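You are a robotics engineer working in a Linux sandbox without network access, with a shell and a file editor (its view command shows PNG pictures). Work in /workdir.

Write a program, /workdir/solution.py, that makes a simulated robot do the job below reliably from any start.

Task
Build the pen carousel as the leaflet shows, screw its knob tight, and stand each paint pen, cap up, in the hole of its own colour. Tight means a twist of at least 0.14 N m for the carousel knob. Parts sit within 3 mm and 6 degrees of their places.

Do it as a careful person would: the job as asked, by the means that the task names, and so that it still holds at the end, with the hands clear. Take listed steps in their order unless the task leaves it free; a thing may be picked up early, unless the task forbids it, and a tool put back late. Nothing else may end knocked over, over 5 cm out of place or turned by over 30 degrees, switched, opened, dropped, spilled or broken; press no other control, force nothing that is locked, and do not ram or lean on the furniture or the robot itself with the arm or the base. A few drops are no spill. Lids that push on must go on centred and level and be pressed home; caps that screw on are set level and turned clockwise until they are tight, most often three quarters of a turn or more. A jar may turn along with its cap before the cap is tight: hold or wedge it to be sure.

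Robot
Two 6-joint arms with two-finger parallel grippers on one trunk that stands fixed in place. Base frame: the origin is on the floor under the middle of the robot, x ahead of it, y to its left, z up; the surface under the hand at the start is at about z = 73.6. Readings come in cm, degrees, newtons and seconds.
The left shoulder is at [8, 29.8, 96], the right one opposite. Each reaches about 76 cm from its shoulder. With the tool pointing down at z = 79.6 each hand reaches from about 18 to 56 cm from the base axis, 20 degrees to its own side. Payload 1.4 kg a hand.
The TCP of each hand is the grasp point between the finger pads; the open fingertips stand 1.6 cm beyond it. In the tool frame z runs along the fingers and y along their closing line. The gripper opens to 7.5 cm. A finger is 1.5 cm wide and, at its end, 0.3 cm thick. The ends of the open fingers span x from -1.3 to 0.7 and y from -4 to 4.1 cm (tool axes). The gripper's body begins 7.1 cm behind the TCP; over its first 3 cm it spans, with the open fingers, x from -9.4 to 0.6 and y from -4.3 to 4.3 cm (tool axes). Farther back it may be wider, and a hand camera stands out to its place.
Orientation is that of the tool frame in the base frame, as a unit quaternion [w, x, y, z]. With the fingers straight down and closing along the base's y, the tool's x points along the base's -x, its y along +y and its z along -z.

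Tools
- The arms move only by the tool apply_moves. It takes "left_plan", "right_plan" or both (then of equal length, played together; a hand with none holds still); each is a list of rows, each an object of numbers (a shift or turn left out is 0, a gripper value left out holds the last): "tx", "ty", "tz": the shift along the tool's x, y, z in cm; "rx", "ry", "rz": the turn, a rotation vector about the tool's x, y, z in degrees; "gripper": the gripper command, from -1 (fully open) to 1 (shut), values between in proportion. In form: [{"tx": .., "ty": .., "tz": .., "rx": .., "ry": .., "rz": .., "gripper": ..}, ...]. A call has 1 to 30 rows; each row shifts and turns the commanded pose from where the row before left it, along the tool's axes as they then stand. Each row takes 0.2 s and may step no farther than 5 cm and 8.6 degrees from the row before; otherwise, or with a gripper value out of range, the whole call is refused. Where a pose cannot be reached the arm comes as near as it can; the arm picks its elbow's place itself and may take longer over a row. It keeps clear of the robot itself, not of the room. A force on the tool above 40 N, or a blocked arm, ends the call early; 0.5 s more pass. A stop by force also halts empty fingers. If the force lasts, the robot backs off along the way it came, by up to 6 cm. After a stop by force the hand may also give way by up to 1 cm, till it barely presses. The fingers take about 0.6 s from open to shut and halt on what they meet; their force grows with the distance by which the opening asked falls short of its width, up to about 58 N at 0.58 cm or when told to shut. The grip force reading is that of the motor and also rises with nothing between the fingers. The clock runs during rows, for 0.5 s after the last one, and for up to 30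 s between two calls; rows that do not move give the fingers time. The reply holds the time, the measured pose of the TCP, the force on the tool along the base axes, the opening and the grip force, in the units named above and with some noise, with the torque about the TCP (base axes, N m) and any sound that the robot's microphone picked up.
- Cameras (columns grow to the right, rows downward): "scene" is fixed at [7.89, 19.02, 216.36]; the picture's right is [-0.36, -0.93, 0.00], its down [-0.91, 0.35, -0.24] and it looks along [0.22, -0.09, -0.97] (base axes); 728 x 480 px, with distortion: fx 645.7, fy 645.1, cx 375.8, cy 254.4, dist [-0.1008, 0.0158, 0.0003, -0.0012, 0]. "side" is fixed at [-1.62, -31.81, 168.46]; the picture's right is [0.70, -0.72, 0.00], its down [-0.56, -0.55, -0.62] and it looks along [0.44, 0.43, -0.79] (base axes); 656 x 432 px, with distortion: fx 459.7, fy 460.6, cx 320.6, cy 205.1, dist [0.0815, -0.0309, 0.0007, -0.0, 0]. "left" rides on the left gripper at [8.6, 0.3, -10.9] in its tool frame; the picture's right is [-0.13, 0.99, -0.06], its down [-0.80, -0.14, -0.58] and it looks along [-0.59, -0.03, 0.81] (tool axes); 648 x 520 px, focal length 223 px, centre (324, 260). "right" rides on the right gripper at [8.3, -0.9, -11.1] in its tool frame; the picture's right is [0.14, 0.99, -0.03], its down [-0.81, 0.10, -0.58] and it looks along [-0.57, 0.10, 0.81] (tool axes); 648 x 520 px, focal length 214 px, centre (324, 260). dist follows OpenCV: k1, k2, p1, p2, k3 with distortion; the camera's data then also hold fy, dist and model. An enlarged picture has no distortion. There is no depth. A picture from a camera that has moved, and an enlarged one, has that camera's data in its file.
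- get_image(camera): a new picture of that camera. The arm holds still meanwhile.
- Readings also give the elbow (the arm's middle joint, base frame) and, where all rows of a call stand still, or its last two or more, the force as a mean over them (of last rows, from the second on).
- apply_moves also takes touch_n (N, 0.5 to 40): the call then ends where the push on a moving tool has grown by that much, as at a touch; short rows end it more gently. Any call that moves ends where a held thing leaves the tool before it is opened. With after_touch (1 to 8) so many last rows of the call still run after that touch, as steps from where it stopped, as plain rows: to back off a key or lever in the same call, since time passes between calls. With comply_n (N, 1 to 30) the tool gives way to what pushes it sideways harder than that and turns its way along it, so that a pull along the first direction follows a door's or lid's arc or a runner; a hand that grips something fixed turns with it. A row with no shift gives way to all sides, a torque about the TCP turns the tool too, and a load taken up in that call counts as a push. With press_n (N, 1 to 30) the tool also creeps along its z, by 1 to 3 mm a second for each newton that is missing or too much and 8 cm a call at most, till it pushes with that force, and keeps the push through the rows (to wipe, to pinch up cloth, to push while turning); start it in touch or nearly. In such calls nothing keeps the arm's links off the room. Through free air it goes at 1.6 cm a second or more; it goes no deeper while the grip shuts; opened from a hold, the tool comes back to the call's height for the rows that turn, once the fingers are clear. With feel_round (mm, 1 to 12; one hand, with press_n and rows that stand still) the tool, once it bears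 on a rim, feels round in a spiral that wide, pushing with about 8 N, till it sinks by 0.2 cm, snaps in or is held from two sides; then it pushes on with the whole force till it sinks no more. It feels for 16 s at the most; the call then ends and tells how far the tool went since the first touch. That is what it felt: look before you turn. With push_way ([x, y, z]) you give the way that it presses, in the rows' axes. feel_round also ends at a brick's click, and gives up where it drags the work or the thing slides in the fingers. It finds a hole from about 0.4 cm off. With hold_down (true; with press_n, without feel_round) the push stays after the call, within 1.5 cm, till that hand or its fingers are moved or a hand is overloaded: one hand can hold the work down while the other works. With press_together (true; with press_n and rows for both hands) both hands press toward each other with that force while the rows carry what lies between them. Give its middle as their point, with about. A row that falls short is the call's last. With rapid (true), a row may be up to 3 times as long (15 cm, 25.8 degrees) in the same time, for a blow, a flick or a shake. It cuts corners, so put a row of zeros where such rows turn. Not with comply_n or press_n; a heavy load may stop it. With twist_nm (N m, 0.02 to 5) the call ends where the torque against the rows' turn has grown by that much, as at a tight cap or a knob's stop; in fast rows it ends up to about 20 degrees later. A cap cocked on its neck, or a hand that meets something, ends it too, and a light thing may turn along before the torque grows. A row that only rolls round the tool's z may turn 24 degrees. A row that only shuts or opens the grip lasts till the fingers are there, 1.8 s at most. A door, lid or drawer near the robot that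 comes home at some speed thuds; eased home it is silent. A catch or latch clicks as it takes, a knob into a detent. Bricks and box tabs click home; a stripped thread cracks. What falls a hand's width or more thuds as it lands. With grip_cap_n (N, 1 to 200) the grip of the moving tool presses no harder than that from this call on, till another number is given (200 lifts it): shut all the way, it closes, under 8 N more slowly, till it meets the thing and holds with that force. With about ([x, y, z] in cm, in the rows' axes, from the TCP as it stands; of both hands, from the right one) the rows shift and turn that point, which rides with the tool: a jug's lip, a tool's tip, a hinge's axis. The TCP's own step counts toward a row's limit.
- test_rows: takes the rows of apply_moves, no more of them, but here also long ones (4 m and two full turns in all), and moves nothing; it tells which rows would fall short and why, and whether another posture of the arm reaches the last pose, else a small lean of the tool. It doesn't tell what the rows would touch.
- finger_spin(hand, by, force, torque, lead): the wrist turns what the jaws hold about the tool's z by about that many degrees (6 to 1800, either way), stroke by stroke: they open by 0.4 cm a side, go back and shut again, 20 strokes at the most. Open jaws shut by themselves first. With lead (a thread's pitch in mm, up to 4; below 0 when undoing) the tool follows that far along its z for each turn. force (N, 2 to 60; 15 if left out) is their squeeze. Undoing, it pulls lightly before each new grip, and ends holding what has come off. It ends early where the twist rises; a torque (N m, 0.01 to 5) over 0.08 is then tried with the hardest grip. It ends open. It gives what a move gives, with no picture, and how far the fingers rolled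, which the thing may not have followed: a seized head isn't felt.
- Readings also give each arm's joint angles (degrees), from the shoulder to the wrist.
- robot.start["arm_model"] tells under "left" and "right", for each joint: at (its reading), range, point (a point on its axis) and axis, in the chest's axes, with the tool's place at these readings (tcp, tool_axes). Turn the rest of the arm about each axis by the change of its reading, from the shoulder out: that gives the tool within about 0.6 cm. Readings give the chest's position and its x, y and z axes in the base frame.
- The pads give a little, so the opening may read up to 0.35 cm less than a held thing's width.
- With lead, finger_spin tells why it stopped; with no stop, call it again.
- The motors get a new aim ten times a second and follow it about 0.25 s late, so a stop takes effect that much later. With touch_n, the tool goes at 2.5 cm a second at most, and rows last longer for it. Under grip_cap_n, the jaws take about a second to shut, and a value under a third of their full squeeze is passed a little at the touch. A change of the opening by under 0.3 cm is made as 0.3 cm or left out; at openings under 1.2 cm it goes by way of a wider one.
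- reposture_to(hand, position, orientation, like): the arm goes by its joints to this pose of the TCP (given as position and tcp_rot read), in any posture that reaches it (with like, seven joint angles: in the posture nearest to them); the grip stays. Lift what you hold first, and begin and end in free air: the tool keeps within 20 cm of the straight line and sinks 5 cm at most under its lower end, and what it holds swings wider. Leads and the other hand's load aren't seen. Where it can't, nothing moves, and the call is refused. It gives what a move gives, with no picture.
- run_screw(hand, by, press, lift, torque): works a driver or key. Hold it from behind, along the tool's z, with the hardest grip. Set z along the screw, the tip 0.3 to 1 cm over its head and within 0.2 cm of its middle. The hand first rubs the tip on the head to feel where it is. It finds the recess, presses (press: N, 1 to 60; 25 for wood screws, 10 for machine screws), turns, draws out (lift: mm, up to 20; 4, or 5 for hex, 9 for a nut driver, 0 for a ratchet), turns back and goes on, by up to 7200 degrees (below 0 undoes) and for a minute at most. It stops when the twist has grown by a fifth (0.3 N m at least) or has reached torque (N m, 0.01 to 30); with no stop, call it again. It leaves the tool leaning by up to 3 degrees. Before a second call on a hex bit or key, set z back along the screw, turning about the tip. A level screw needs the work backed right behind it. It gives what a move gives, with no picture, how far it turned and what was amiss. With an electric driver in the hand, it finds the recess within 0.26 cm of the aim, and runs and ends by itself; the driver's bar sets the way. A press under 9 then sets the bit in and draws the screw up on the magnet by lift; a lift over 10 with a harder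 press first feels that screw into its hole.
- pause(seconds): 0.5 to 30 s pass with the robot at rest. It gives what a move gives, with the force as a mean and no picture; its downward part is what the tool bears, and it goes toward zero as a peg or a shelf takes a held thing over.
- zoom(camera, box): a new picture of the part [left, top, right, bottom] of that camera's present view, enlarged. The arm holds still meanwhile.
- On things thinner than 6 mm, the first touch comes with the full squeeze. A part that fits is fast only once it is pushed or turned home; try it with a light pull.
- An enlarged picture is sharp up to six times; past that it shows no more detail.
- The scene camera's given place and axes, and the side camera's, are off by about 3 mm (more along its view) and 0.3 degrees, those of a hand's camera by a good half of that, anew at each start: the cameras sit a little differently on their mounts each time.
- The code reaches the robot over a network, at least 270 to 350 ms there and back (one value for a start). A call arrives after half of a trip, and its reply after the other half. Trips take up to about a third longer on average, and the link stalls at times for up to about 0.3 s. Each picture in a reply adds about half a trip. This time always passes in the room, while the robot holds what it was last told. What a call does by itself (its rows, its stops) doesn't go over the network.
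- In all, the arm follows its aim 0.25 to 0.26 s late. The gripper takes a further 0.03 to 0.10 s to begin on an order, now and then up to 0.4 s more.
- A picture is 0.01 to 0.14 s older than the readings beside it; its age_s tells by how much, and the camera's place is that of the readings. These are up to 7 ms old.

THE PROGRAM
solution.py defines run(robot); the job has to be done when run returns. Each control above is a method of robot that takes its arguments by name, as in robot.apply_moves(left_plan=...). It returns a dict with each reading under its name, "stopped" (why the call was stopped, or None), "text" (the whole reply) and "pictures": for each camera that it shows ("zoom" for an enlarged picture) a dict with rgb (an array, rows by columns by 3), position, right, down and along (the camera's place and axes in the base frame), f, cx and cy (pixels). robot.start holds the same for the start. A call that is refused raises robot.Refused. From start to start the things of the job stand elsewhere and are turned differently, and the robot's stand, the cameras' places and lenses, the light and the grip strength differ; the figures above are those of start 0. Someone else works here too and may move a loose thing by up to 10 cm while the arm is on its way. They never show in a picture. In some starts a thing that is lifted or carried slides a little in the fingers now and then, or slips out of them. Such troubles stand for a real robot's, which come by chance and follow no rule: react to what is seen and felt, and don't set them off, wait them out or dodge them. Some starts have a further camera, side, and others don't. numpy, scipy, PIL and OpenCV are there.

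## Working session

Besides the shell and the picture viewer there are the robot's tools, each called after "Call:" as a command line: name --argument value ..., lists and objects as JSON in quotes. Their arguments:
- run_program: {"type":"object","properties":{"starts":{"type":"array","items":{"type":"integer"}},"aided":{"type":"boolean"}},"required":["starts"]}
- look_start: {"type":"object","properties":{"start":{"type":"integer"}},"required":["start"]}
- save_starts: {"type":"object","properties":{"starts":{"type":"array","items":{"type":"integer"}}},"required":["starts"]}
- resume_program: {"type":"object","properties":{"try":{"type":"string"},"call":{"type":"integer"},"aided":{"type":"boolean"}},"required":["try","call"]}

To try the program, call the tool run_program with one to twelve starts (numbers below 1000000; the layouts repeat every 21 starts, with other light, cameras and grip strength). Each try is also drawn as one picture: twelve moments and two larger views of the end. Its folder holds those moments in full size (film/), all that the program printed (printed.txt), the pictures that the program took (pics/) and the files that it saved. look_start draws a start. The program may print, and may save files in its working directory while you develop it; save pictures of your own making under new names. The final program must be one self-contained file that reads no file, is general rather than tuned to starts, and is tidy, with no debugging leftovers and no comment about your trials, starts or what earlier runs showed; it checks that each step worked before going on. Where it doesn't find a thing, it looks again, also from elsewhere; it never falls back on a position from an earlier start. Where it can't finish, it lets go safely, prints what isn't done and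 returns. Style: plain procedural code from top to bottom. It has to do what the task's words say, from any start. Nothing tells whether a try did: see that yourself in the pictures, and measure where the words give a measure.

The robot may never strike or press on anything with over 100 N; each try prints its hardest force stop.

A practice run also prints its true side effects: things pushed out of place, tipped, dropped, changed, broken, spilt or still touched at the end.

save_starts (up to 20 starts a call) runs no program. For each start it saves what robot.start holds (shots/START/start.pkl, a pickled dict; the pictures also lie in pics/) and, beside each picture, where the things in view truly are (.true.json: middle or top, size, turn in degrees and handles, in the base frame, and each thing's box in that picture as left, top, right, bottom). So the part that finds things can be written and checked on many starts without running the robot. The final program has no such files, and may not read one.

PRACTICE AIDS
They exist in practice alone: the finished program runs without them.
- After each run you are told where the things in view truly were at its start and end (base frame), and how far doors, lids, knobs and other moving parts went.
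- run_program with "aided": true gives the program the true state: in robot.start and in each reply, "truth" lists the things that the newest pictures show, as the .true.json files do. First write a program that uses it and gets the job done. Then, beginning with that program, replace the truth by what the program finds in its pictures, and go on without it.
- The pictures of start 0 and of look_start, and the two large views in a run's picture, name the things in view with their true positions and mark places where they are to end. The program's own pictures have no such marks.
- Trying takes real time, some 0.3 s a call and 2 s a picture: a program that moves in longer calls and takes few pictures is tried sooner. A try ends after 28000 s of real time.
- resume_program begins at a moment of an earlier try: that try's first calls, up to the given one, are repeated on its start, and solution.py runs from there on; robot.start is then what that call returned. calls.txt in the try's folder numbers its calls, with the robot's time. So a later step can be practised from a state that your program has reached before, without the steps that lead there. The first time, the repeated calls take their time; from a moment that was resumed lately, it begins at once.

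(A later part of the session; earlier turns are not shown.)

```bash
cd /workdir && cat src/70_plan.py src/75_survey.py
```

```text
# ---------------------------------------------------------------- planning

LEANS, SPINS = np.arange(-130, 131, 5.0), turn("z", np.arange(180, -180, -10.0))


def width_of(job, name):
    return job.scale * HOLDS[name][0]


def obstacles(job, without=None):
    """Balls (x, y, z, radius) that fill the things on the table and the space under them."""
    tops = [(apply(rack, job.scale * (grid(np.linspace(-7.6, 7.6, 20), np.linspace(-4.9, 4.9, 13)) + RACK_TOP * UP)), 0)
            for rack in job.racks]
    for name, pose in [("base", job.base), *job.poses.items()]:
        for _, radius, bottom, top in job.scale * SHAPES[name].tubes if name != without else ():
            if radius < 0.7:
                tops.append((apply(pose, np.outer(np.linspace(bottom + 0.3, top - 0.3, 16), UP)), radius))
            for ring in np.arange(radius, 0.7, -2):
                circle = ring * heading(np.arange(0, 360, (30 if ring == radius else 110) / ring))
                tops.append((apply(pose, [circle + top * UP, circle + bottom * UP]), 0))
    balls = np.vstack([np.insert(points.reshape(-1, 3), 3, radius, 1) for points, radius in tops])
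    balls = (balls - np.outer(np.arange(18), [0, 0, 1, 0])[:, None]).reshape(-1, 4)
    balls = balls[np.argsort(-balls[:, 2])][:np.sum(balls[:, 2] > job.mat_z - 1)]
    return np.float32(balls[np.unique((balls / [0.3, 0.3, 1, 0.3]).round() @ [1, 1e3, 1e6, 1e9], return_index=True)[1]])


def clearance(job, tools, opening, balls, load=None):
    """How far the gripper and its load stay from the balls at each pose, counted up to 3 cm."""
    least = np.full(len(tools), 3.0)
    for first in range(0, len(tools), 100):
        local = apply_all(np.float32(inv(tools[first:first + 100])), balls[:, :3])
        which, ball = np.nonzero((abs(local[..., 1]) < 9) & (abs(local[..., 0]) < 14) & (abs(local[..., 2] + 9) < 14))
        np.minimum.at(least, first + which, gripper_distance(local[which, ball], opening) - balls[ball, 3])
    if load:
        shape, local = SHAPES[load.name], apply_all(inv(tools @ load.grip), balls[:, :3]) / job.scale
        outside = np.maximum(norm(local[..., :2]) - shape.radius, abs(local[..., 2] - shape.height / 2) - shape.height / 2)
        least = np.minimum(least, (job.scale * outside - balls[:, 3]).min(1))
    return least


def headroom(job, tools, opening):
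    """For each pose, how high the gripper stays above mat and table, and how far it strays behind or beside the mat."""
    corners, doubt = apply_all(tools, gripper_corners(opening)), 0.05 * np.maximum(-gripper_corners(opening)[:, 2], 0)
    x, y, z = np.moveaxis(apply(inv(job.base), corners), -1, 0)
    behind, left, ahead, right = job.mat_edges
    beside = np.maximum(y - left, -y - right)
    over_table = np.max([beside, x - behind, -x - ahead], 0) > 0.15
    astray = np.maximum(x - behind - 0.4 * z, np.minimum(beside - 4, corners[..., 0] - 36))
    return (z + MAT_THICKNESS * over_table - doubt).min(-1), np.maximum(astray.max(-1), 0)


def strain(job, hand, tools, margin=1.0):
    """How awkward tool poses are for an arm; infinite where it cannot take them."""
    readings = reading_for(job, hand, tools)
    joints, room = arm_joints(hand, readings), joint_room(hand, readings)
    cost = (joints[..., 4] / 40) ** 2 + (joints[..., 5] / 80) ** 2 + np.maximum(12 - room, 0) / 5
    fine = (room > 3 * margin) & (trunk_room(readings) > 0.9 * margin) & (SIDE[hand] * joints[..., 0] > 5 * margin - 92)
    return np.where(fine, cost, np.inf)


def raised(job, hand, tool, height):
    """A pose lifted by as much of that height as the arm reaches."""
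    column = lifted(tool, np.linspace(0, max(height, 0), 16))
    return column[np.cumprod(np.isfinite(strain(job, hand, column[1:], 0.3))).sum()]


def route(job, hand, start, goal, opening, load):
    """The poses of a way up from the start, across and down to the goal that keeps clear of all things; or None."""
    balls, best, most_room = obstacles(job, load and load.name), None, 0.7
    bottoms = [min(apply(pose, gripper_corners(opening))[:, 2].min(), (pose @ load.grip)[2, 3] if load else np.inf)
               for pose in (start, goal)]
    for pull in (0, 7, 14, 21):
        for level in job.mat_z + 2.5 + job.scale * np.array([3, 7, 14, SPINDLE_TOP, 16.8, 20]):
            ends = [raised(job, hand, pose, level - bottom) for pose, bottom in zip((start, goal), bottoms)]
            across = joint_path(job, hand, *ends)
            inward = unit((shoulder(hand) - across[:, :3, 3]) * [1, 1, 0]) + 0.3 * UP
            across = shift(pull * inward * np.sin(np.linspace(0, np.pi, len(across)))[:, None]) @ across
            if np.isfinite(across).all() and np.isfinite(strain(job, hand, across[1:], 0.2)).all():
                across = in_steps([across[0], *across], 3)
                height, astray = headroom(job, across, opening)
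                room = min(clearance(job, across, opening, balls, load).min(), height.min(), 2)
                room -= 0.1 * (astray.max() - astray[[0, -1]].max())
                if room > most_room:
                    best, most_room = [across[0], *across, across[-1], goal], room
                if room > 1.9:
                    return best
    return best


def grips_for(job, name, x=-0.15, z=0.9, higher=0.0):
    """The poses of a thing in the tool, one for each lean, with its axis through the point (x, 0, z)."""
    lean = np.radians(LEANS)
    tips = np.max([(corner - x) * np.sin(lean) for corner in (-0.9, 0.6)], 0) + (1.45 - z) * np.cos(lean)
    return inv(tool_pose(np.outer(job.scale * HOLDS[name][1] + higher + tips, UP), 0, LEANS) @ shift([-x, 0, -z]))


def site_at(job, name, pose, holder=None, entry=0.0, slack=0.0):
    """A place for a thing. It slides onto or into its holder for `entry` cm, and may be let go `slack` cm early."""
    balls = obstacles(job, name)
    away = norm(balls[:, :2] - middle_of(job, name, pose)[:2])
    top = balls[away < job.scale * SHAPES[name].radius + 6, 2].max(initial=0)
    return SimpleNamespace(pose=pose, holder=holder, entry=entry, slack=slack, clear=max(top + 2.5 - pose[2, 3], 3),
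                           balls=balls[away < 30])


def best_holds(job, hand, name, site, grips):
    """For each grip the best side from which to hold a thing at a site: cost, tool pose, early release and clearance."""
    either_way = name in REVERSIBLE and not upright(site.pose)
    poses = np.vstack([pose @ SPINS for pose in [site.pose, reversed_pose(job, name, site.pose)][:1 + either_way]])
    tools, opening = poses @ inv(grips)[:, None], width_of(job, name) + 0.8
    above = np.full(tools.shape[:2], np.inf)
    within = (tools[..., 2, 2] < -0.1) & (joint_room(hand, tools) > -8)
    above[within] = strain(job, hand, lifted(tools[within], max(site.clear, 5)))
    above += ((np.degrees(np.arccos(-0.999 * tools[..., 2, 2])) - (50 if name in PENS else 35)) / 35) ** 2
    table = np.zeros(above.shape + (3,)) + [np.inf, 0, 0]
    for early in np.arange(0, site.slack + 0.1, 0.6):
        left = (above / 2 + 0.5 * early < table[..., 0].min(1, keepdims=True)) & (table[..., 2] < 1)
        trial = lifted(tools[left], early)
        room, (height, astray) = clearance(job, trial, opening, site.balls), headroom(job, trial, opening)
        cost = (above[left] + strain(job, hand, trial)) / 2 + 0.5 * early + 8 * np.maximum(1 - room, 0) ** 2 + 0.3 * astray
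        cost += np.where((room > 0.05) & (height > -0.15), 10 * np.maximum(0.1 - height, 0), np.inf)
        table[left] = np.where((cost < table[left][:, 0])[:, None], np.c_[cost, 0 * room + early, room], table[left])
    best = np.arange(len(grips)), table[..., 0].argmin(1)
    return [SimpleNamespace(name=name, hand=hand, grip=grip, tool=tool, cost=cost, early=early, room=room)
            for grip, tool, (cost, early, room) in zip(grips, tools[best], table[best])]


def wheel_hole(job, name, index):
    """A hole of the wheel, as a site for a pen."""
    wheel, depth = job.poses["colour wheel"], hole_depth(job)
    return site_at(job, name, wheel @ shift(job.scale * HOLES[index] - depth * UP), "colour wheel", depth, max(depth - 2.7, 0))


def home_sites(job, name):
    """Where a part or pen belongs; for the knob, where its thread begins."""
    if name in PENS:
        return [wheel_hole(job, name, PENS.index(name))]
    seat = SPINDLE_TOP if name == "knob" else SEATS[name]
    return [site_at(job, name, job.base @ shift(job.scale * seat * UP), "base", job.scale * (SPINDLE_TOP - seat), np.clip(12 - seat, 0, 6))]


def vacant(job, name, sites):
    feet = [job.poses[pen][:3, 3] for pen in PENS if pen != name and pen in job.poses]
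    return [site for site in sites if all(norm(site.pose[:3, 3] - foot) > 1.5 for foot in feet)]


def wheel_sites(job, name):
    return vacant(job, name, [wheel_hole(job, name, index) for index in range(len(HOLES))])


def rack_sites(job, name):
    depth = job.scale * (RACK_TOP - RACK_HOLES[0, 2])
    return vacant(job, name, [site_at(job, name, rack @ shift(hole), "rack", depth) for rack in job.racks for hole in job.scale * RACK_HOLES])


def spare_sites(job, name):
    """Places where a thing can be set down for a while: standing or, if it lies now, also lying another way round."""
    balls, room = obstacles(job, name), size_of(job, name) + 2
    spots = [shift(spot - job.base[:3, 3]) @ job.base for spot in mat_grid(job, 7, -room - 1).reshape(-1, 3)
             if norm(balls[:, :2] - spot[:2]).min() > room and spot[0] < job.base[0, 3] + room]
    sites = rack_sites(job, name) + wheel_sites(job, name) if name in PENS else [site_at(job, name, spot) for spot in spots]
    on_side = turn("y", 90) @ shift(-job.scale * np.array([SHAPES[name].radius, 0, SHAPES[name].height / 2]))
    if spots and not upright(job.poses[name]):
        sites += [site_at(job, name, RANDOM.choice(spots) @ spin @ on_side) for spin in SPINS]
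    return sites


def plan_move(job, name, goals):
    """The best hand, grip and side for taking a thing to one of the goals or, failing that, to a spare site first."""
    moves, source = [], site_at(job, name, job.poses[name])
    spare_height = min(job.scale * (SHAPES[name].height - HOLDS[name][1]), 1.5)
    for extra, x, z, higher in ((0, -0.15, 0.9, 0), (2, 0.15, 1.15, 0), (2, -0.4, 1.15, 0), (3, -0.15, 0.9, 0.5 * spare_height)):
        grips = grips_for(job, name, x, z, higher)

        def holds_at(site):
            holds = [hold for hand in SIDE for hold in best_holds(job, hand, name, site, grips)]
            return holds, np.array([hold.cost for hold in holds])

        holds, taking = holds_at(source)
        taking += extra + RANDOM.uniform(0, job.setbacks, len(taking))
        putting = [holds_at(goal)[1] for goal in goals]
        options = [(taking + costs, goal) for costs, goal in zip(putting, goals)]
        if np.min(taking + putting) > taking.min() + np.min(putting) + 7:
            for site in spare_sites(job, name):
                resting = holds_at(site)[1]
                options.append((taking + resting + np.min(resting + putting) + 5, site))
        moves += [(costs.min(), holds[costs.argmin()], site) for costs, site in options]
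        cost, hold, site = min(moves, key=lambda move: move[0])
        if cost < 7 + extra:
            break
    return (hold, site) if cost < np.inf else (None, None)


# ---------------------------------------------------------------- looking round

# Viewpoints of a hand: behind the carousel's base, to the hand's own side, above the mat, lean, and yaw to its own side.
VIEWPOINTS = [(-19, 30, 23, 10, 0), (-7, 32, 27, 35, 30), (-2, 24, 22, 40, -25), (-15, 18, 26, 20, -40),
              (-3, 14, 23, 25, 10), (-21, 10, 22, 5, 25), (-11, 6, 28, 45, -10), (-2, 2, 22, 35, 35),
              (-14, -2, 22, 20, 0), (-5, 0, 25, 45, -30), (-19, 16, 22, 35, 45), (-11, 26, 22, 15, -15)]


def parked(hand):
    return tool_pose(shoulder(hand) + 24 * heading(85 * SIDE[hand]) + 6 * UP, 85 * SIDE[hand], 15)


def travel(job, hand, goal, opening=None, load=None):
    """Takes a hand to a pose on a way that keeps clear of all things; tells whether it arrived."""
    for _ in range(3):
        way = route(job, hand, aim_of(job, hand), goal, opening or gap(job, hand), load)
        if way is None or load and not holding(job, load):
            break
        if glide(job, hand, way, opening=opening, give=0.8):
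            return True
    return False


def holding(job, load):
    return abs(gap(job, load.hand) + 0.1 - width_of(job, load.name)) < 0.45


def park(job, hand):
    return norm((aim_of(job, hand) - parked(hand))[:3, 3]) < 6 or travel(job, hand, parked(hand), WIDE_OPEN)


def swing_to(job, hand, goal):
    """Takes a hand to a pose by its joints, high above the table."""
    return glide(job, hand, joint_path(job, hand, aim_of(job, hand), goal)[1:], give=0.8)


def whole_view(job):
    return take_view(job, "scene", (0, 0, *job.lenses["scene"]["rgb"].shape[1::-1]))


def overviews(job):
    """Enlarged views from the scene camera that cover the mat and the table round it."""
    middles = [(x, y, 0) for x in (-14, 10) for y in (-36, -12, 12, 36)] + [(26, 0, 0)]
    return [look_at(job, "scene", middle, 18.5) for middle in apply(job.base, middles)]


def tour(job, offset):
    """Plain views from both hands at all viewpoints, shifted by an offset, and some enlarged ones of the base."""
    plain, enlarged = [], []
    for hand, side in SIDE.items():
        for i, (x, y, z, lean, yaw) in enumerate(VIEWPOINTS):
            point = apply(job.base, np.add([x, side * y, z], offset))
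            azimuth = bearing_of(point - shoulder(hand))
            poses = tool_pose(point - np.outer(sorted(range(-12, 30), key=abs), heading(azimuth)), azimuth + side * yaw, lean)
            poses = poses[np.isfinite(strain(job, hand, poses))]
            if len(poses) and swing_to(job, hand, poses[0]):
                plain.append(take_view(job, hand))
                if i % 5 == 3:
                    enlarged.append(look_at(job, hand, apply(job.base, 7 * UP), 11))
        swing_to(job, hand, parked(hand))
    return plain, enlarged


def survey(job):
    """Calibrates the arms and cameras and finds the base, the mat, the pens and the parts; tells whether it could."""
    for hand in SIDE:
        swing_to(job, hand, parked(hand))
    for offset in ((0, 0, 0), (-3, 2, 2), (2, -2, 3)):
        whole = whole_view(job)
        if not find_base(job, [whole]):
            continue
        find_mat(job, [whole])
        above = overviews(job)
        plain, enlarged = tour(job, offset)
        if calibrate(job, above + plain, enlarged + [whole]) and measure_base(job, above + plain + enlarged):
            find_mat(job, above)
            balance(job, above + plain + [whole])
            job.ground = whole.ground
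            find_pens(job, above + plain)
        if job.racks:
            find_parts(job, list(SEATS), above + plain + [whole])
            return True
    return False


def search(job, name, thorough):
    """Looks for a thing anew, from above and, if thorough, from the hands too."""
    if all(park(job, hand) for hand in SIDE):
        views = overviews(job) + [whole_view(job)]
        if thorough:
            views += tour(job, [*RANDOM.uniform(-3, 3, 2), 3])[0]
        balance(job, views)
        if name in PENS:
            find_pen(job, name, views)
        else:
            find_parts(job, [part for part in SEATS if part not in job.poses], views)


def screens_for(job, name):
    """The things that may hide a thing, as shapes with their sized poses."""
    return [(SHAPES[other], sized(pose, job.scale)) for other, pose in [("base", job.base), *job.poses.items()] if other != name]


def close_view(job, camera, name, pose):
    return look_at(job, camera, middle_of(job, name, pose), size_of(job, name) + 1.3)


def sighted(job, name, guesses, views, spread):
    """The pose near a guess at which the views show a thing; None if the last of them doesn't show it there."""
    fit = locate(SHAPES[name], guesses, job.scale, views, spread, screens_for(job, name))
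    return fit.pose if fit.found[-1] > 0.25 else None


def note_wheel(job, pose):
    """Turns the wheel and its pens about the spindle to match a pose seen; gives that motion."""
    wheel = job.poses["colour wheel"]
    motion = spun_like(wheel, pose) @ inv(wheel)
    for name in ["colour wheel"] + PENS:
        if name in job.poses and upright(job.poses[name]) and norm((job.poses[name] - wheel)[:2, 3]) < 7:
            job.poses[name] = motion @ job.poses[name]
    return motion


def follow_wheel(job):
    """Sees from above, by its holes and their colours, how the wheel is turned; gives its motion since last seen."""
    wheel = job.poses["colour wheel"]
    view = altered(close_view(job, "scene", "colour wheel", wheel), ground=job.ground)
    pose = sighted(job, "colour wheel", wheel @ turn("z", [0, -10, 10]), [view], [0.15, 0.15, 0.05, 0, 0, 3, 0])
    if pose is None:
        return None
    poses = pose @ turn("z", np.arange(0, 360, 30))
    patches = job.scale * (HOLES + 1.06 * heading(np.arange(0, 360, 30))[:, None])
    misses = [np.fmin(norm(tints(view, apply(pose, patches)) - PEN_TINTS), 0.8).mean() for pose in poses]
    return note_wheel(job, poses[np.argmin(misses)])
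```

```bash
cd /workdir && cat src/85_knob.py src/88_run.py src/55_parts.py src/50_shapes.py
```

```text
# ---------------------------------------------------------------- screwing the knob

def turn_on_spindle(job, hand, angle, step=8.0, **options):
    """Turns a hand about the spindle, as far as the arm allows; tells whether nothing stopped it."""
    angles = np.linspace(0, angle, int(abs(angle) / step) + 2)[1:]
    poses = job.base @ turn("z", angles) @ inv(job.base) @ aim_of(job, hand)
    poses = poses[:np.cumprod(np.isfinite(strain(job, hand, poses, 0.5))).sum()]
    return send(job, hand, reading_for(job, hand, poses), **options)


def start_thread(job, hand):
    """Presses the knob lightly onto its stud and gives it a first turn."""
    nudge(job, hand, -0.9 * UP, 0.3)
    turn_on_spindle(job, hand, -80, 5)
    nudge(job, hand, np.clip(tool_now(job, hand)[2, 3] - aim_of(job, hand)[2, 3], 0, 1) * UP)


def best_stroke(job):
    """The hand that can turn the knob farthest in one go, with its poses along that stroke, 10 degrees apart."""
    usable = (LEANS >= 0) & (LEANS <= 55)
    grips, strokes = grips_for(job, "knob", higher=0.15)[usable], []
    for hand in SIDE:
        facing = turn("z", bearing_of(job.base[:3, 3] - shoulder(hand)))
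        tools = spun_like(job.poses["knob"], facing) @ SPINS @ inv(grips)[:, None]
        fine = np.isfinite(strain(job, hand, lifted(tools, -1), 1.5) + strain(job, hand, lifted(tools, 3), 1.5))
        for lean, poses, row in zip(LEANS[usable], tools, fine):
            before, after = np.cumprod(row[17:9:-1]).sum(), np.cumprod(row[18:26]).sum()
            merit = before + after - strain(job, hand, poses[18]) - ((lean - 22) / 12) ** 2
            strokes.append((merit, hand, poses[18 - before:18 + after]))
    return max(strokes, key=lambda stroke: stroke[0])[1:]


def twist(job, hand):
    return job.reply[hand + "_wrist_torque"][2]


def final_twist(job, hand, stroke, force):
    """Turns the knob on in small steps; gives the torque that it took, beyond that of the empty hand."""
    readings = []
    set_fingers(job, hand, width_of(job, "knob") + 1.5)
    start = stroke[max(len(stroke) // 2 - 4, 0)]
    turn_on_spindle(job, hand, wrap(bearing_of(start[:3, 1]) - bearing_of(aim_of(job, hand)[:3, 1])))
    for step in range(19):
        if step == 5:
            set_fingers(job, hand, 0, grip_cap_n=force)
        turn_on_spindle(job, hand, -4, 3)
        readings.append(twist(job, hand))
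        taken = np.mean(sorted(readings[5:] + [0, 0, 0])[-3:]) - np.mean(readings[:5])
        if step > 6 and taken > TIGHT + 0.08:
            break
    return taken


def tighten(job):
    """Screws the knob down stroke by stroke; tells whether it then is tight and seen on its seat."""
    hand, stroke = best_stroke(job)
    opening, force, tight = width_of(job, "knob") + 1.5, GRIP_FORCE, False
    seat = job.base @ shift(job.scale * SEATS["knob"] * UP)
    if len(stroke) < 3 or not (park(job, OTHER[hand]) and travel(job, hand, lifted(stroke[0], 3), opening)):
        return False
    travel_left, angle = job.poses.pop("knob")[2, 3] - seat[2, 3], 10 * (len(stroke) - 1)
    for turned in np.arange(0, 16, angle / 360):
        sunk = min(PITCH * turned, travel_left)
        glide(job, hand, [lifted(stroke[0], -sunk)], 1.0)
        set_fingers(job, hand, 0, grip_cap_n=force)
        if gap(job, hand) < 2:
            break
        if turned < 1.2:
            nudge(job, hand, -0.6 * UP)
        free = turn_on_spindle(job, hand, -angle, twist_nm=0.2)
        if turned > 3 and (not free or twist(job, hand) > 0.15):
            taken = final_twist(job, hand, stroke, force)
            tight = taken > TIGHT + 0.04
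            force = min(force + 6 * (taken > 0.09), 50)
        if tight:
            break
        set_fingers(job, hand, opening)
        turn_on_spindle(job, hand, wrap(bearing_of(stroke[0][:3, 1]) - bearing_of(aim_of(job, hand)[:3, 1]) - 90) + 90)
    let_go(job, hand)
    pose = sighted(job, "knob", [seat, lifted(seat, 0.8)], [close_view(job, hand, "knob", seat)], [0.08, 0.08, 0.25, 1, 1, 0, 0])
    if pose is not None:
        job.poses["knob"] = pose
    return tight and pose is not None and pose[2, 3] < seat[2, 3] + 0.45


# ---------------------------------------------------------------- the job

def new_job(robot):
    lenses = robot.start["pictures"]
    job = SimpleNamespace(robot=robot, lenses=lenses, joints={}, play=dict.fromkeys(SIDE, 0.0), poses={}, racks=[],
                          errors=dict.fromkeys(SIDE, 0 * ERROR_SPREAD), scale=1.0, mat_z=TABLE_Z + MAT_THICKNESS, setbacks=0)
    job.command = {hand: read_pose(robot.start, hand) for hand in SIDE}
    job.mount = {camera: inv(job.command.get(camera, np.eye(4))) @ camera_pose(lenses[camera]) for camera in [*SIDE, "scene"]}
    job.true_mount = dict(job.mount)
    take_readings(job, robot.start)
    return job


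def do_job(job):
    """Goes through the leaflet's steps; gives what isn't done."""
    if not survey(job):
        return "nothing is built: the base or the pens were not found"
    for name in SEATS:
        if not bring(job, name, home_sites):
            return f"the {name} and all that follows it are not in place"
    if not any((("knob" in job.poses or bring(job, "knob", home_sites)) and tighten(job)) for _ in range(3)):
        return "the knob is not tight and the pens are not in place"
    if not any(all(park(job, hand) for hand in SIDE) and follow_wheel(job) is not None for _ in range(3)):
        return "the wheel's colours were not seen and the pens are not in place"
    left_over = []
    for step in (PENS[:6], PENS[6:]):
        left_over += [pen for pen in sorted(step, key=lambda pen: job.poses[pen][1, 3]) if not bring(job, pen, home_sites)]
    return left_over and "not in place: " + ", ".join(left_over)


def run(robot):
    job = new_job(robot)
    undone = do_job(job)
    if job.racks:
        for hand in SIDE:
            park(job, hand)
    print("Not done: " + undone if undone else "The carousel is built, its knob is tight and the pens stand in their holes.")


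# ---------------------------------------------------------------- the parts, at their nominal size

COLOURS = ["red", "orange", "yellow", "green", "teal", "blue", "purple", "pink", "brown", "black", "grey", "white"]
PENS = [colour + " pen" for colour in COLOURS]
HOLES = 5.78 * heading(-30.0 * np.arange(12)) + 1.4 * UP
RACK_HOLES = np.array([(x, y, 0.35) for x in (-5, 0, 5) for y in (-2.5, 2.5)])
BORE, SPINDLE_TOP, PITCH, PEN_SEAT, RACK_TOP, MAT_THICKNESS = 0.55, 15.4, 0.1, 3.2, 3.0, 1.15

# The leaflet's order, and how high above the mat each part comes to rest.
SEATS = {"thrust bearing": 1.6, "pen tray": 2.6, "short spacer": 4.8, "colour wheel": 6.4, "long spacer": 9.2,
         "nib dish": 11.8, "brass collar": 13.4, "knob": 14.4}
REVERSIBLE = ["thrust bearing", "short spacer", "long spacer", "brass collar"]


def ring_shape(radius, height, *rims):
    rounded = [(radius - 0.02, 0.025), (radius - 0.02, height - 0.02), (BORE + 0.1, 0), (BORE + 0.1, height)]
    return make_shape([(BORE, radius - 0.005, 0, height)], rounded + list(rims))


SHAPES = {
    "base": make_shape([(0, 5.47, 0.2, 0.8), (0, 0.5, 1.6, 14.3), (0, 0.29, 14.3, SPINDLE_TOP)],
                       [(5.47, 0.2), (5.47, 0.8), (0.2, SPINDLE_TOP)]),
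    "thrust bearing": ring_shape(1.51, 1.0, (1.51, 0.68), (1.51, 0.35)),
    "pen tray": make_shape([(BORE, 7.22, 0, 0.6), (6.82, 7.22, 0.6, 1.0), (BORE, 1.4, 0.6, 2.2)],
                           [(7.14, 0.1), (7.14, 1.0), (6.82, 1.0), (6.82, 0.6), (1.4, 0.6), (1.38, 2.17), (0.53, 2.1)]),
    "short spacer": ring_shape(1.0, 1.6),
    "colour wheel": make_shape([(BORE, 7.3, 0, 1.4), (BORE, 1.4, 1.4, 2.8)],
                               [(7.3, 0), (7.3, 1.33), (2.4, 1.4), (1.4, 1.4), (1.38, 2.77), (0.53, 2.68)],
                               [(*hole, radius) for hole in HOLES for radius in (0.85, 1.27)]),
    "long spacer": ring_shape(1.0, 2.6),
    "nib dish": make_shape([(BORE, 1.0, 0, 1.6), (2.42, 2.7, 0.8, 1.6)],
                           [(2.7, 0.8), (2.7, 1.6), (2.42, 1.6), (1.0, 1.6), (BORE + 0.1, 1.6)]),
    "brass collar": ring_shape(0.9, 1.0),
    "knob": make_shape([(0, 1.0, 0, 0.6), (0, 1.48, 0.6, 1.9), (0, 1.2, 1.9, 2.2)], [(0.98, 0), (1.45, 0.6), (1.46, 1.9), (1.2, 2.2)]),
    **dict.fromkeys(PENS, make_shape([(0, 0.6, 0, 13.5)], [(0.58, 0), (0.6, 9.5), (0.6, 12.3), (0.56, 13.5)])),
}

# The colours of the parts against the grey mat, as logarithms: brightness, red over blue, green over both.
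TINTS = {"thrust bearing": (0.2, 0, -0.05), "pen tray": (0.15, 0.45, 0.05), "short spacer": (-0.85, 0, -0.05),
         "colour wheel": (0.15, 0.45, 0.05), "long spacer": (-0.85, 0, -0.05), "nib dish": (0.2, 0.05, -0.05),
         "brass collar": (-0.35, 1.0, 0.25), "knob": (-0.85, 0, -0.05)}
PEN_TINTS = np.array([(-0.38, 1.02, -0.45), (-0.17, 1.04, -0.02), (-0.12, 1.23, 0.47), (-0.44, 0.03, 0.5),
                      (-0.24, -0.89, 0.37), (-0.42, -0.94, -0.18), (-0.25, -0.35, -0.49), (0.18, 0.15, -0.36),
                      (-0.51, 0.38, -0.06), (-0.83, -0.02, -0.04), (-0.01, -0.04, -0.04), (0.42, -0.02, -0.03)])
TINTS.update(zip(PENS, PEN_TINTS))
PEN_PAINT = np.outer([2, 3.4, 5.5, 7, 8.5, 12.9, 13.2], UP)

# Where things are held: their width between the pads, and how high above their bottom the fingers end.
HOLDS = {"thrust bearing": (3.0, 0.18), "pen tray": (2.8, 0.85), "short spacer": (2.0, 0.28), "colour wheel": (2.8, 1.62),
         "long spacer": (2.0, 0.9), "nib dish": (5.4, 0.5), "brass collar": (1.8, 0.18), "knob": (2.9, 0.7),
         **dict.fromkeys(PENS, (1.2, 11.3))}


# ---------------------------------------------------------------- fitting turned shapes to the edges in pictures

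def make_shape(tubes, rims, marks=()):
    """A turned shape: tubes (bore, radius, bottom, top), visible rims (radius, z) and circles (x, y, z, radius)."""
    points, tangents = [], []
    for *middle, radius in [(0, 0, z, radius) for radius, z in rims] + list(marks):
        angles = np.linspace(0, 360, int(np.clip(36 * radius, 20, 120)), endpoint=False)
        points.append(middle + radius * heading(angles))
        tangents.append(heading(angles + 90))
    tubes = np.array(tubes, float)
    return SimpleNamespace(tubes=tubes, points=np.vstack(points), tangents=np.vstack(tangents),
                           radius=tubes[:, 1].max(), height=tubes[:, 3].max())


def behind_shape(shape, eye, points):
    """Which points the shape hides from the eye, all in the shape's own axes."""
    bore, radius, bottom, top = (shape.tubes + [0.06, -0.06, 0.06, -0.06]).T[..., None]
    way = eye - points + 1e-9
    enter, leave = np.sort(np.clip([(z - points[:, 2]) / way[:, 2] for z in (bottom, top)], 0, 1), 0)
    nearest = np.clip(-(points * way)[:, :2].sum(1) / norm(way[:, :2]) ** 2, enter, leave)
    off_axis = norm(points[:, :2] + np.array([nearest, enter, leave])[..., None] * way[:, :2])
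    return ((leave > enter) & (off_axis[0] < radius) & (off_axis.max(0) > bore)).any(0)


def outline(shape, placed, view, screens=()):
    """The shape's edge points that a view can see, in the shape's axes, and their normals in the picture."""
    eye = apply(np.linalg.inv(placed), view.pose[:3, 3])
    points, tangents = [shape.points], [shape.tangents]
    for _, radius, bottom, top in shape.tubes:
        graze = np.degrees(np.arccos(min(1, radius / norm(eye[:2]))))
        for side in (-graze, graze) if graze > 20 else ():
            points.append(radius * heading(bearing_of(eye) + side) + np.arange(bottom + 0.12, top - 0.08, 0.18)[:, None] * UP)
            tangents.append(0 * points[-1] + UP)
    points, tangents = np.vstack(points), np.vstack(tangents)
    seen = ~behind_shape(shape, eye, points) & in_picture(view, project(view, apply(placed, points)))
    points, tangents = points[seen], tangents[seen]
    world = apply(placed, points)
    seen = ~behind_hands(view.hands, view.pose[:3, 3], world)
    for other, its_place in screens:
        back = np.linalg.inv(its_place)
        seen &= ~behind_shape(other, apply(back, view.pose[:3, 3]), apply(back, world))
    along = unit(project(view, apply(placed, points + 0.01 * tangents)) - project(view, world))
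    return points[seen], along[seen, ::-1] * [1, -1]


def sized(pose, scale):
    return pose * [scale, scale, scale, 1]


def slopes(rgb, blur):
    """The slopes of the three colours along the columns and along the rows, with dark tones spread out."""
    image = cv2.GaussianBlur(np.sqrt(np.float32(rgb) + 8) * 20, (0, 0), blur)
    return [cv2.Sobel(image, cv2.CV_32F, *order, scale=1 / 8) for order in ((1, 0), (0, 1))]


def edge_field(view, zoom):
    """The direction of the edges in the view at a reduced size, as the cosine and sine of twice their angle."""
    across, down = slopes(cv2.resize(view.rgb, None, fx=zoom, fy=zoom, interpolation=cv2.INTER_AREA), 0.8)
    power = (across ** 2 + down ** 2).sum(2)
    power += 12 + 0.5 * cv2.dilate(power, np.ones((3, 3)))
    return 1.5 * np.dstack([(across ** 2 - down ** 2).sum(2), 2 * (across * down).sum(2)]) / power[..., None]


def search_shape(shape, pose, scale, views, spread, screens=()):
    """Tries poses within twice the spread of a guess; gives the one that best follows the edges, and its score."""
    middle = apply(pose, UP * scale * shape.height / 2)
    outlines = [outline(shape, sized(pose, scale), view, screens) for view in views]
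    best, span = np.zeros((1, 6)), 2 * np.array(spread[:6])
    for count, grain in ((1500, 0.22), (500, 0.12), (300, 0.07)):
        tries = RANDOM.choice(best, count) + span * RANDOM.uniform(-1, 1, (count, 6))
        moves = shift(middle + tries[:, :3]) @ turn("x", tries[:, 3]) @ turn("y", tries[:, 4]) @ turn("z", tries[:, 5]) @ shift(-middle)
        placed, scores = np.float32(moves @ sized(pose, scale)), np.zeros(count)
        for view, (points, normals) in zip(views, outlines):
            if len(points) < 8:
                continue
            some = np.s_[::len(points) // 160 + 1]
            zoom = min(1, 1 / (grain * pixels_per_cm(view, middle)))
            lens = np.c_[zoom * view.f * np.eye(3)[:, :2], np.r_[zoom * (view.centre + 0.5) - 0.5, 1]] @ inv(view.pose)[:3]
            spots = np.float32(np.c_[points, np.ones(len(points))][some]) @ (np.float32(lens) @ placed).transpose(0, 2, 1)
            nx, ny = normals[some].T
            agreement = sample(edge_field(view, zoom), spots[..., :2] / spots[..., 2:]).reshape(count, -1)
            scores += agreement @ np.float32(np.c_[nx ** 2 - ny ** 2, 2 * nx * ny]).ravel() / max(len(nx), 30) / len(views)
        best, span = tries[np.argsort(-scores)[:12]], span / 4
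    return moves[scores.argmax()] @ pose, scores.max()


def nearest_edges(gradient, pixels, normals, reach):
    """How far along each normal the best edge lies, in pixels, and how sure it is (0 to 1)."""
    steps = np.linspace(-1.3, 1.3, 2 * int(np.clip(1.5 * reach, 5, 20)) + 1) * reach
    across, down = (sample(g, pixels[:, None] + steps[:, None] * normals[:, None]) for g in gradient)
    nx, ny = normals.T[..., None, None]
    strength = norm(across * nx + down * ny)
    before, here, after = strength[:, :-2], strength[:, 1:-1], strength[:, 2:]
    straight = here > 2.2 * norm(down * nx - across * ny)[:, 1:-1]
    sure = np.where((here > before) & (here >= after) & straight, here ** 2 / (here ** 2 + 9), 0)
    best = np.arange(len(pixels)), (sure * here ** 0.3 * np.exp(-(steps[1:-1] / reach) ** 2)).argmax(1)
    peak = (after - before)[best] / (2 * np.maximum((2 * here - before - after)[best], 1e-3))
    return steps[1:-1][best[1]] + np.clip(peak, -1, 1) * (steps[1] - steps[0]), sure[best]


def fit_shape(shape, pose, scale, views, spread, reach=0.2, screens=()):
    """Pulls a shape onto the edges within reach (cm) of it.

    spread tells how far it may shift and turn along the base's axes and by which share it may grow. Each view
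    may be a little off by itself. The result holds pose, scale and, for each view, the share of edges found.
    """
    gradients = [slopes(view.rgb, 1.0) for view in views]
    middle = apply(pose, UP * scale * shape.height / 2)
    density = [pixels_per_cm(view, middle) for view in views]
    prior = (np.r_[spread, np.repeat(0.04 * np.array(density), 2)] + 1e-5) ** -2.0

    def placed(x):
        return about(middle, to_pose(x)) @ sized(pose, scale * (1 + x[6]))

    x = np.zeros(len(prior))
    for step, window in enumerate(np.r_[reach, np.geomspace(reach, 0.035, 8), 0.035]):
        if step % 4 == 0:
            outlines = [outline(shape, placed(x), view, screens) for view in views]
        trials = np.array([placed(x[:7] + nudged) for nudged in 1e-4 * np.eye(8, 7, -1)])
        system, pull, found = np.diag(prior), -prior * x, np.zeros(len(views))
        for i, (view, (points, normals)) in enumerate(zip(views, outlines)):
            if len(points) < 8:
                continue
            pixels = project(view, points @ trials[:, :3, :3].transpose(0, 2, 1) + trials[:, None, :3, 3])
            width = max(window * density[i], 1.6)
            miss, sure = nearest_edges(gradients[i], pixels[0] + x[7 + 2 * i:9 + 2 * i], normals, width)
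            sure *= np.maximum(1 - (miss / (1.3 * width)) ** 2, 0) ** 2
            rates = np.zeros((len(points), len(x)))
            rates[:, :7] = 1e4 * ((pixels[1:] - pixels[0]) * normals).sum(2).T
            rates[:, 7 + 2 * i:9 + 2 * i] = normals
            system += rates.T * sure @ rates / width ** 2
            pull += rates.T * sure @ miss / width ** 2
            found[i] = sure.sum() / max(len(points), 30)
        x += np.linalg.solve(system, pull)
    return SimpleNamespace(pose=about(middle, to_pose(x)) @ pose, scale=scale * (1 + x[6]), found=found,
                           doubt=np.sqrt(np.diag(np.linalg.inv(system))[:7]), offsets=x[7:].reshape(-1, 2))


def locate(shape, guesses, scale, views, spread, screens=()):
    """Searches round each guessed pose and fits the shape at the best find."""
    pose, score = max((search_shape(shape, guess, scale, views, spread, screens) for guess in guesses), key=lambda found: found[1])
    fit = fit_shape(shape, pose, scale, views, spread, 0.15, screens)
    fit.score = score
    return fit
```

```bash
cd /workdir && for s in 0 1; do echo == $s; grep -v "!! None" runs/016_start$s/log.txt | sed 's/{"\(left\|right\) joints.*//; s/the force on the tool changed.*/FORCE/' | cut -c1-200 | head -50; done
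```

```text
== 0
[66 v37] bundle miss 0.3 934
[66 v37] survey True (array([46.18, 10.73, 74.72,  0.14,  0.38, -9.6 ]), np.float64(0.999), array([13.8, 40.7, 19.6, 40.7]), [])
[66 v37] BRING thrust bearing home_sites
[66 v37]  plan ('right', 45, 0.0, 1.3, 'base', array([46.19, 10.73, 76.32]))
[71 v39]   sighted thrust bearing r [0.72 0.74] moved [ 0.01  0.1  -0.14] [0.45 0.26 0.  ] truth d[-0.33  0.35 -0.04] tilt 0
[77 v40]   grip [0.44 0.41] moved [-0.13  0.06 -0.23] [-3.56  2.71 -0.87] gap 2.86 truth d[-0.39  0.54 -0.5 ] tilt 1
[79 v41]   grip [0.37 0.41] moved [-0.18  0.13  0.01] [-2.4   0.48 -0.18] gap 2.86 truth d[-0.49  0.63 -0.39] tilt 2
[83 v41]   !! stopped in row 4 (right hand): FORCE
[85 v41]   !! stopped in row 4 (right hand): FORCE
[88 v41]   STUCK 7 [-0.16  0.12  3.81]
[92 v42]   grip [0.44 0.43] moved [-0.03 -0.13  0.18] [-0.36  7.63 -4.39] gap 2.86 truth d[-0.52  0.6  -0.33] tilt 4
[94 v43]   grip [0.45 0.44] moved [ 0.14  0.12 -0.01] [-1.85 -0.15 -1.28] gap 2.86 truth d[-0.24  0.75 -0.36] tilt 9
[96 v44]   grip [0.45 0.44] moved [ 0.04  0.18 -0.01] [-2.86  0.06 -1.17] gap 2.86 truth d[-0.15  0.83 -0.31] tilt 9
[103 v44]   !! stopped in row 5 (right hand): FORCE
[104 v44]   STUCK 6 [0.11 0.56 9.57]
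[107 v45]   grip [0.53 0.52] moved [-0.05 -0.15  0.17] [-0.29 -1.02 -0.12] gap 2.86 truth d[-0.37  0.73 -0.13] tilt 3
[109 v46]   grip [0.51 0.5 ] moved [ 0.08  0.05 -0.01] [-2.03 -0.22 -1.76] gap 2.86 truth d[-0.27  0.77 -0.15] tilt 2
[121 v46]   STUCK 6 [-0.    0.45  9.05]
== 1
[66 v37] bundle miss 0.26 1054
[66 v37] survey True (array([49.53,  1.48, 74.43,  0.09,  0.27, 12.6 ]), np.float64(0.999), array([13.3, 41.1, 19.1, 41.2]), [])
[66 v37] BRING thrust bearing home_sites
[66 v37]  plan ('right', 50, 0.5, 0.8, 'base', array([49.53,  1.48, 76.03]))
[71 v39]   sighted thrust bearing r [0.73 0.73] moved [ 0.17  0.07 -0.1 ] [ 0.47 -0.17  0.01] truth d[-0.14 -0.03  0.14] tilt 0
[77 v40]   grip [0.5  0.52] moved [ 0.02  0.02 -0.14] [1.84 6.64 0.18] gap 2.82 truth d[-0.06 -0.12 -0.06] tilt 1
[79 v41]   grip [0.49 0.5 ] moved [ 0.11  0.22 -0.01] [-2.79 -0.19 -0.65] gap 2.82 truth d[0.09 0.09 0.01] tilt 5
[81 v42]   grip [0.49 0.45] moved [ 0.07  0.02 -0.02] [-0.3   0.39 -0.79] gap 2.82 truth d[0.22 0.14 0.01] tilt 5
[86 v42]   !! stopped in row 9 (right hand): FORCE
[88 v42]   !! stopped in row 7 (right hand): FORCE
[90 v42]   !! stopped in row 9 (right hand): FORCE
[91 v42]   STUCK 7 [0.58 0.29 6.36]
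[94 v43]   grip [0.58 0.55] moved [ 0.12 -0.07  0.06] [-1.45 -1.23 -1.25] gap 2.82 truth d[ 0.24  0.11 -0.03] tilt 2
[96 v44]   grip [0.57 0.59] moved [-0.   -0.   -0.01] [0.11 0.22 0.35] gap 2.82 truth d[0.33 0.09 0.02] tilt 1
[104 v44]   STUCK 6 [0.54 0.2  9.48]
[107 v45]   grip [0.59 0.58] moved [0.06 0.06 0.01] [-1.28 -0.33 -1.03] gap 2.82 truth d[ 0.35  0.2  -0.05] tilt 1
[109 v46]   grip [0.54 0.58] moved [-0.05  0.05 -0.02] [-0.87  0.47 -0.41] gap 2.82 truth d[ 0.25  0.3  -0.06] tilt 1
[118 v46]   STUCK 6 [ 0.55  0.3  10.04]
```

```bash
cd /workdir && sed 's/{"\(left\|right\) joints.*//; s/the force on the tool changed.*/FORCE/' runs/016_start0/moves.txt | awk '$1>=70 && $1<=125' | cut -c1-220
```

```text
70 r 4  [34.84, 16.15, 80.81] lag [-0.18 -0.02 -0.3 ] F [0.8, 0.5, 1.0] M [0.0, 0.02, 0.03] gap 4.71 0.1  
72 r 4 {'touch_n': 6} [34.81, 16.31, 77.42] lag [-0.16 -0.02 -0.25] F [0.7, -0.1, 0.6] M [-0.03, 0.0, -0.03] gap 4.71 0.1  
73 r 1  [34.7, 16.27, 77.2] lag [-0.17  0.   -0.31] F [-0.3, -0.2, 0.8] M [-0.01, 0.0, 0.01] gap 4.71 0.1  
74 r 2 {'grip_cap_n': 20} [34.62, 16.28, 77.05] lag [-0.09 -0.01 -0.16] F [0.16, 0.09, 0.31] M [0.03, 0.01, 0.04] gap 2.86 15.7  
75 r 6  [34.46, 15.81, 80.2] lag [0.1  0.38 0.69] F [0.5, 0.2, 0.0] M [0.0, 0.03, -0.01] gap 2.86 16.2  
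76 r 13  [46.04, 9.8, 94.76] lag [ 0.12  0.2  -0.15] F [-0.8, 0.3, -0.8] M [-0.03, 0.02, 0.01] gap 2.86 15.9  
78 r 3 {'touch_n': 6} [46.16, 9.68, 92.65] lag [0.14 0.18 0.56] F [-0.4, 0.6, -1.4] M [-0.03, 0.04, 0.03] gap 2.86 15.8  
80 r 1  [46.34, 9.8, 93.21] lag [0.12 0.18 0.4 ] F [-0.1, -0.8, -1.5] M [0.02, 0.01, 0.02] gap 2.86 15.9  
81 r 1  [46.41, 9.78, 93.28] lag [0.11 0.22 0.33] F [-0.4, -0.7, -1.1] M [0.02, 0.01, -0.02] gap 2.86 16.3  
82 r 5 {'touch_n': 5} [46.38, 9.94, 92.14] lag [ 0.1   0.1  -0.13] F [-0.3, 0.0, 0.5] M [-0.02, 0.09, -0.02] gap 2.86 15.4  
83 r 9 {'touch_n': 5} [46.27, 10.08, 91.81] lag [ 0.17 -0.07 -3.  ] F [-0.2, -0.3, 0.5] M [-0.01, 0.02, -0.02] gap 2.86 16.8 stopped in row 4 (right hand): FORCE
84 r 25  [46.29, 10.0, 91.02] lag [-0.02  0.08  0.19] F [-0.1, 0.1, 0.0] M [-0.01, -0.02, 0.03] gap 2.86 17.8  
85 r 9 {'touch_n': 5} [46.2, 10.08, 90.86] lag [ 0.09 -0.06 -2.85] F [-0.5, -0.2, -0.6] M [0.0, -0.02, 0.01] gap 2.86 16.5 stopped in row 4 (right hand): FORCE
86 r 25  [46.18, 10.03, 89.86] lag [0.02 0.05 0.4 ] F [-0.4, 0.6, -1.0] M [-0.03, -0.03, 0.04] gap 2.86 17.4  
87 r 9 {'touch_n': 5} [46.23, 10.14, 87.23] lag [ 0.05 -0.12 -0.17] F [-0.5, 0.1, -0.1] M [0.0, 0.01, -0.02] gap 2.86 16.8  
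88 r 25  [46.14, 10.11, 86.27] lag [0.09 0.03 0.36] F [-0.2, 0.6, -1.4] M [0.02, 0.01, 0.02] gap 2.86 17.0  
89 r 2  [46.2, 10.1, 88.06] lag [0.04 0.   0.57] F [-0.7, -0.6, -0.5] M [0.05, 0.03, 0.02] gap 2.86 17.0  
90 r 7  [46.5, 9.51, 94.16] lag [-0.3   0.35  0.66] F [1.2, -0.2, -0.2] M [-0.02, -0.01, -0.01] gap 2.86 16.9  
91 r 5  [46.14, 9.91, 95.08] lag [ 0.04 -0.03 -0.26] F [0.1, 1.3, 0.3] M [-0.01, 0.01, 0.02] gap 2.86 16.9  
93 r 6  [45.91, 9.96, 95.25] lag [ 0.19 -0.16 -0.72] F [0.1, -0.4, -0.6] M [-0.02, 0.01, -0.01] gap 2.86 16.8  
95 r 3 {'touch_n': 6} [45.97, 9.87, 93.6] lag [ 0.1  -0.22 -0.66] F [0.8, 0.7, -0.8] M [0.0, 0.05, -0.01] gap 2.86 17.0  
97 r 1  [45.82, 9.62, 92.98] lag [ 0.27 -0.23 -0.45] F [0.0, 0.3, 0.4] M [0.02, 0.01, 0.01] gap 2.86 17.0  
98 r 1  [46.04, 9.38, 92.94] lag [ 0.23 -0.14 -0.44] F [0.1, 0.2, 0.1] M [0.01, 0.0, -0.02] gap 2.86 17.2  
99 r 5 {'touch_n': 5} [46.21, 9.66, 91.91] lag [ 0.06 -0.39 -1.01] F [-0.1, 0.1, 0.5] M [-0.03, -0.02, 0.02] gap 2.86 16.7  
100 r 25  [46.0, 9.84, 91.48] lag [ 0.21 -0.18 -0.17] F [0.5, 0.0, -0.2] M [-0.03, -0.01, 0.01] gap 2.86 17.1  
101 r 5 {'touch_n': 5} [46.11, 9.91, 90.84] lag [ 0.05 -0.44 -1.13] F [-1.6, -0.8, 1.9] M [0.02, 0.03, 0.02] gap 2.86 17.3  
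102 r 25  [45.92, 10.07, 90.44] lag [ 0.19 -0.16 -0.2 ] F [-0.4, -0.1, 0.2] M [0.0, 0.01, -0.02] gap 2.86 16.3  
103 r 5 {'touch_n': 5} [45.96, 10.08, 90.17] lag [ 0.13 -0.51 -1.53] F [0.6, -0.1, -0.6] M [-0.04, 0.04, 0.02] gap 2.86 16.8 stopped in row 5 (right hand): FORCE
104 r 25  [45.98, 10.09, 89.32] lag [-0.02 -0.01  0.25] F [0.2, -0.3, -1.1] M [0.03, -0.02, 0.0] gap 2.86 16.9  
105 r 2  [46.0, 10.02, 90.88] lag [-0.03  0.02  0.69] F [-0.7, -0.7, -1.2] M [0.01, -0.02, 0.02] gap 2.86 16.9  
106 r 6  [45.95, 9.21, 94.46] lag [0.14 0.18 0.07] F [-2.4, -1.1, 0.2] M [0.04, 0.01, -0.02] gap 2.86 16.6  
108 r 3 {'touch_n': 6} [46.25, 9.38, 92.89] lag [ 0.    0.15 -0.11] F [0.2, 0.2, -0.5] M [0.0, 0.03, -0.03] gap 2.86 16.9  
110 r 1  [46.2, 9.47, 92.75] lag [-0.07  0.16 -0.  ] F [-0.1, 0.4, -0.7] M [-0.04, 0.0, 0.03] gap 2.86 16.3  
111 r 1  [46.15, 9.52, 92.75] lag [-0.12  0.21  0.03] F [0.6, -0.1, -1.1] M [0.03, 0.0, 0.03] gap 2.86 16.3  
112 r 1  [46.1, 9.57, 92.55] lag [-0.12  0.22  0.27] F [-0.1, -0.9, -0.4] M [0.02, 0.05, 0.0] gap 2.86 16.8  
113 r 1  [46.03, 9.6, 92.57] lag [-0.07  0.21  0.45] F [-0.8, 0.5, -0.5] M [0.02, 0.03, 0.02] gap 2.86 17.0  
114 r 1  [46.04, 9.55, 92.56] lag [-0.04  0.26  0.64] F [0.1, -0.5, 0.4] M [0.03, 0.01, -0.01] gap 2.86 16.0  
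115 r 1  [46.04, 9.64, 92.8] lag [0.02 0.19 0.6 ] F [1.4, 0.3, -0.4] M [0.0, -0.01, 0.04] gap 2.86 16.6  
116 r 5 {'touch_n': 5} [46.18, 9.71, 91.97] lag [-0.15  0.12 -0.17] F [-0.6, 1.2, -0.4] M [0.03, 0.02, -0.03] gap 2.86 16.0  
117 r 25  [46.16, 9.75, 91.02] lag [ 0.02 -0.04  0.35] F [1.0, 1.2, -0.8] M [0.03, -0.03, 0.01] gap 2.86 15.6  
118 r 5 {'touch_n': 5} [46.16, 9.99, 90.74] lag [-0.03 -0.38 -0.97] F [-1.8, -0.7, 1.6] M [-0.01, -0.01, 0.01] gap 2.86 16.6  
119 r 25  [46.1, 9.97, 89.67] lag [0.06 0.02 0.47] F [0.5, 0.8, -1.0] M [0.04, -0.02, 0.01] gap 2.86 16.0  
120 r 5 {'touch_n': 5} [46.13, 9.96, 88.8] lag [-0.01 -0.19 -0.26] F [-0.1, 0.6, -0.3] M [-0.01, 0.03, 0.0] gap 2.86 16.8  
121 r 25  [46.09, 10.02, 88.08] lag [ 0.04 -0.06  0.12] F [0.3, 0.4, 0.1] M [0.0, -0.02, 0.01] gap 2.86 15.8  
122 r 2  [46.1, 9.98, 89.55] lag [ 0.04 -0.06  0.65] F [0.1, 0.1, -0.9] M [0.04, 0.03, 0.02] gap 2.86 16.1  
```

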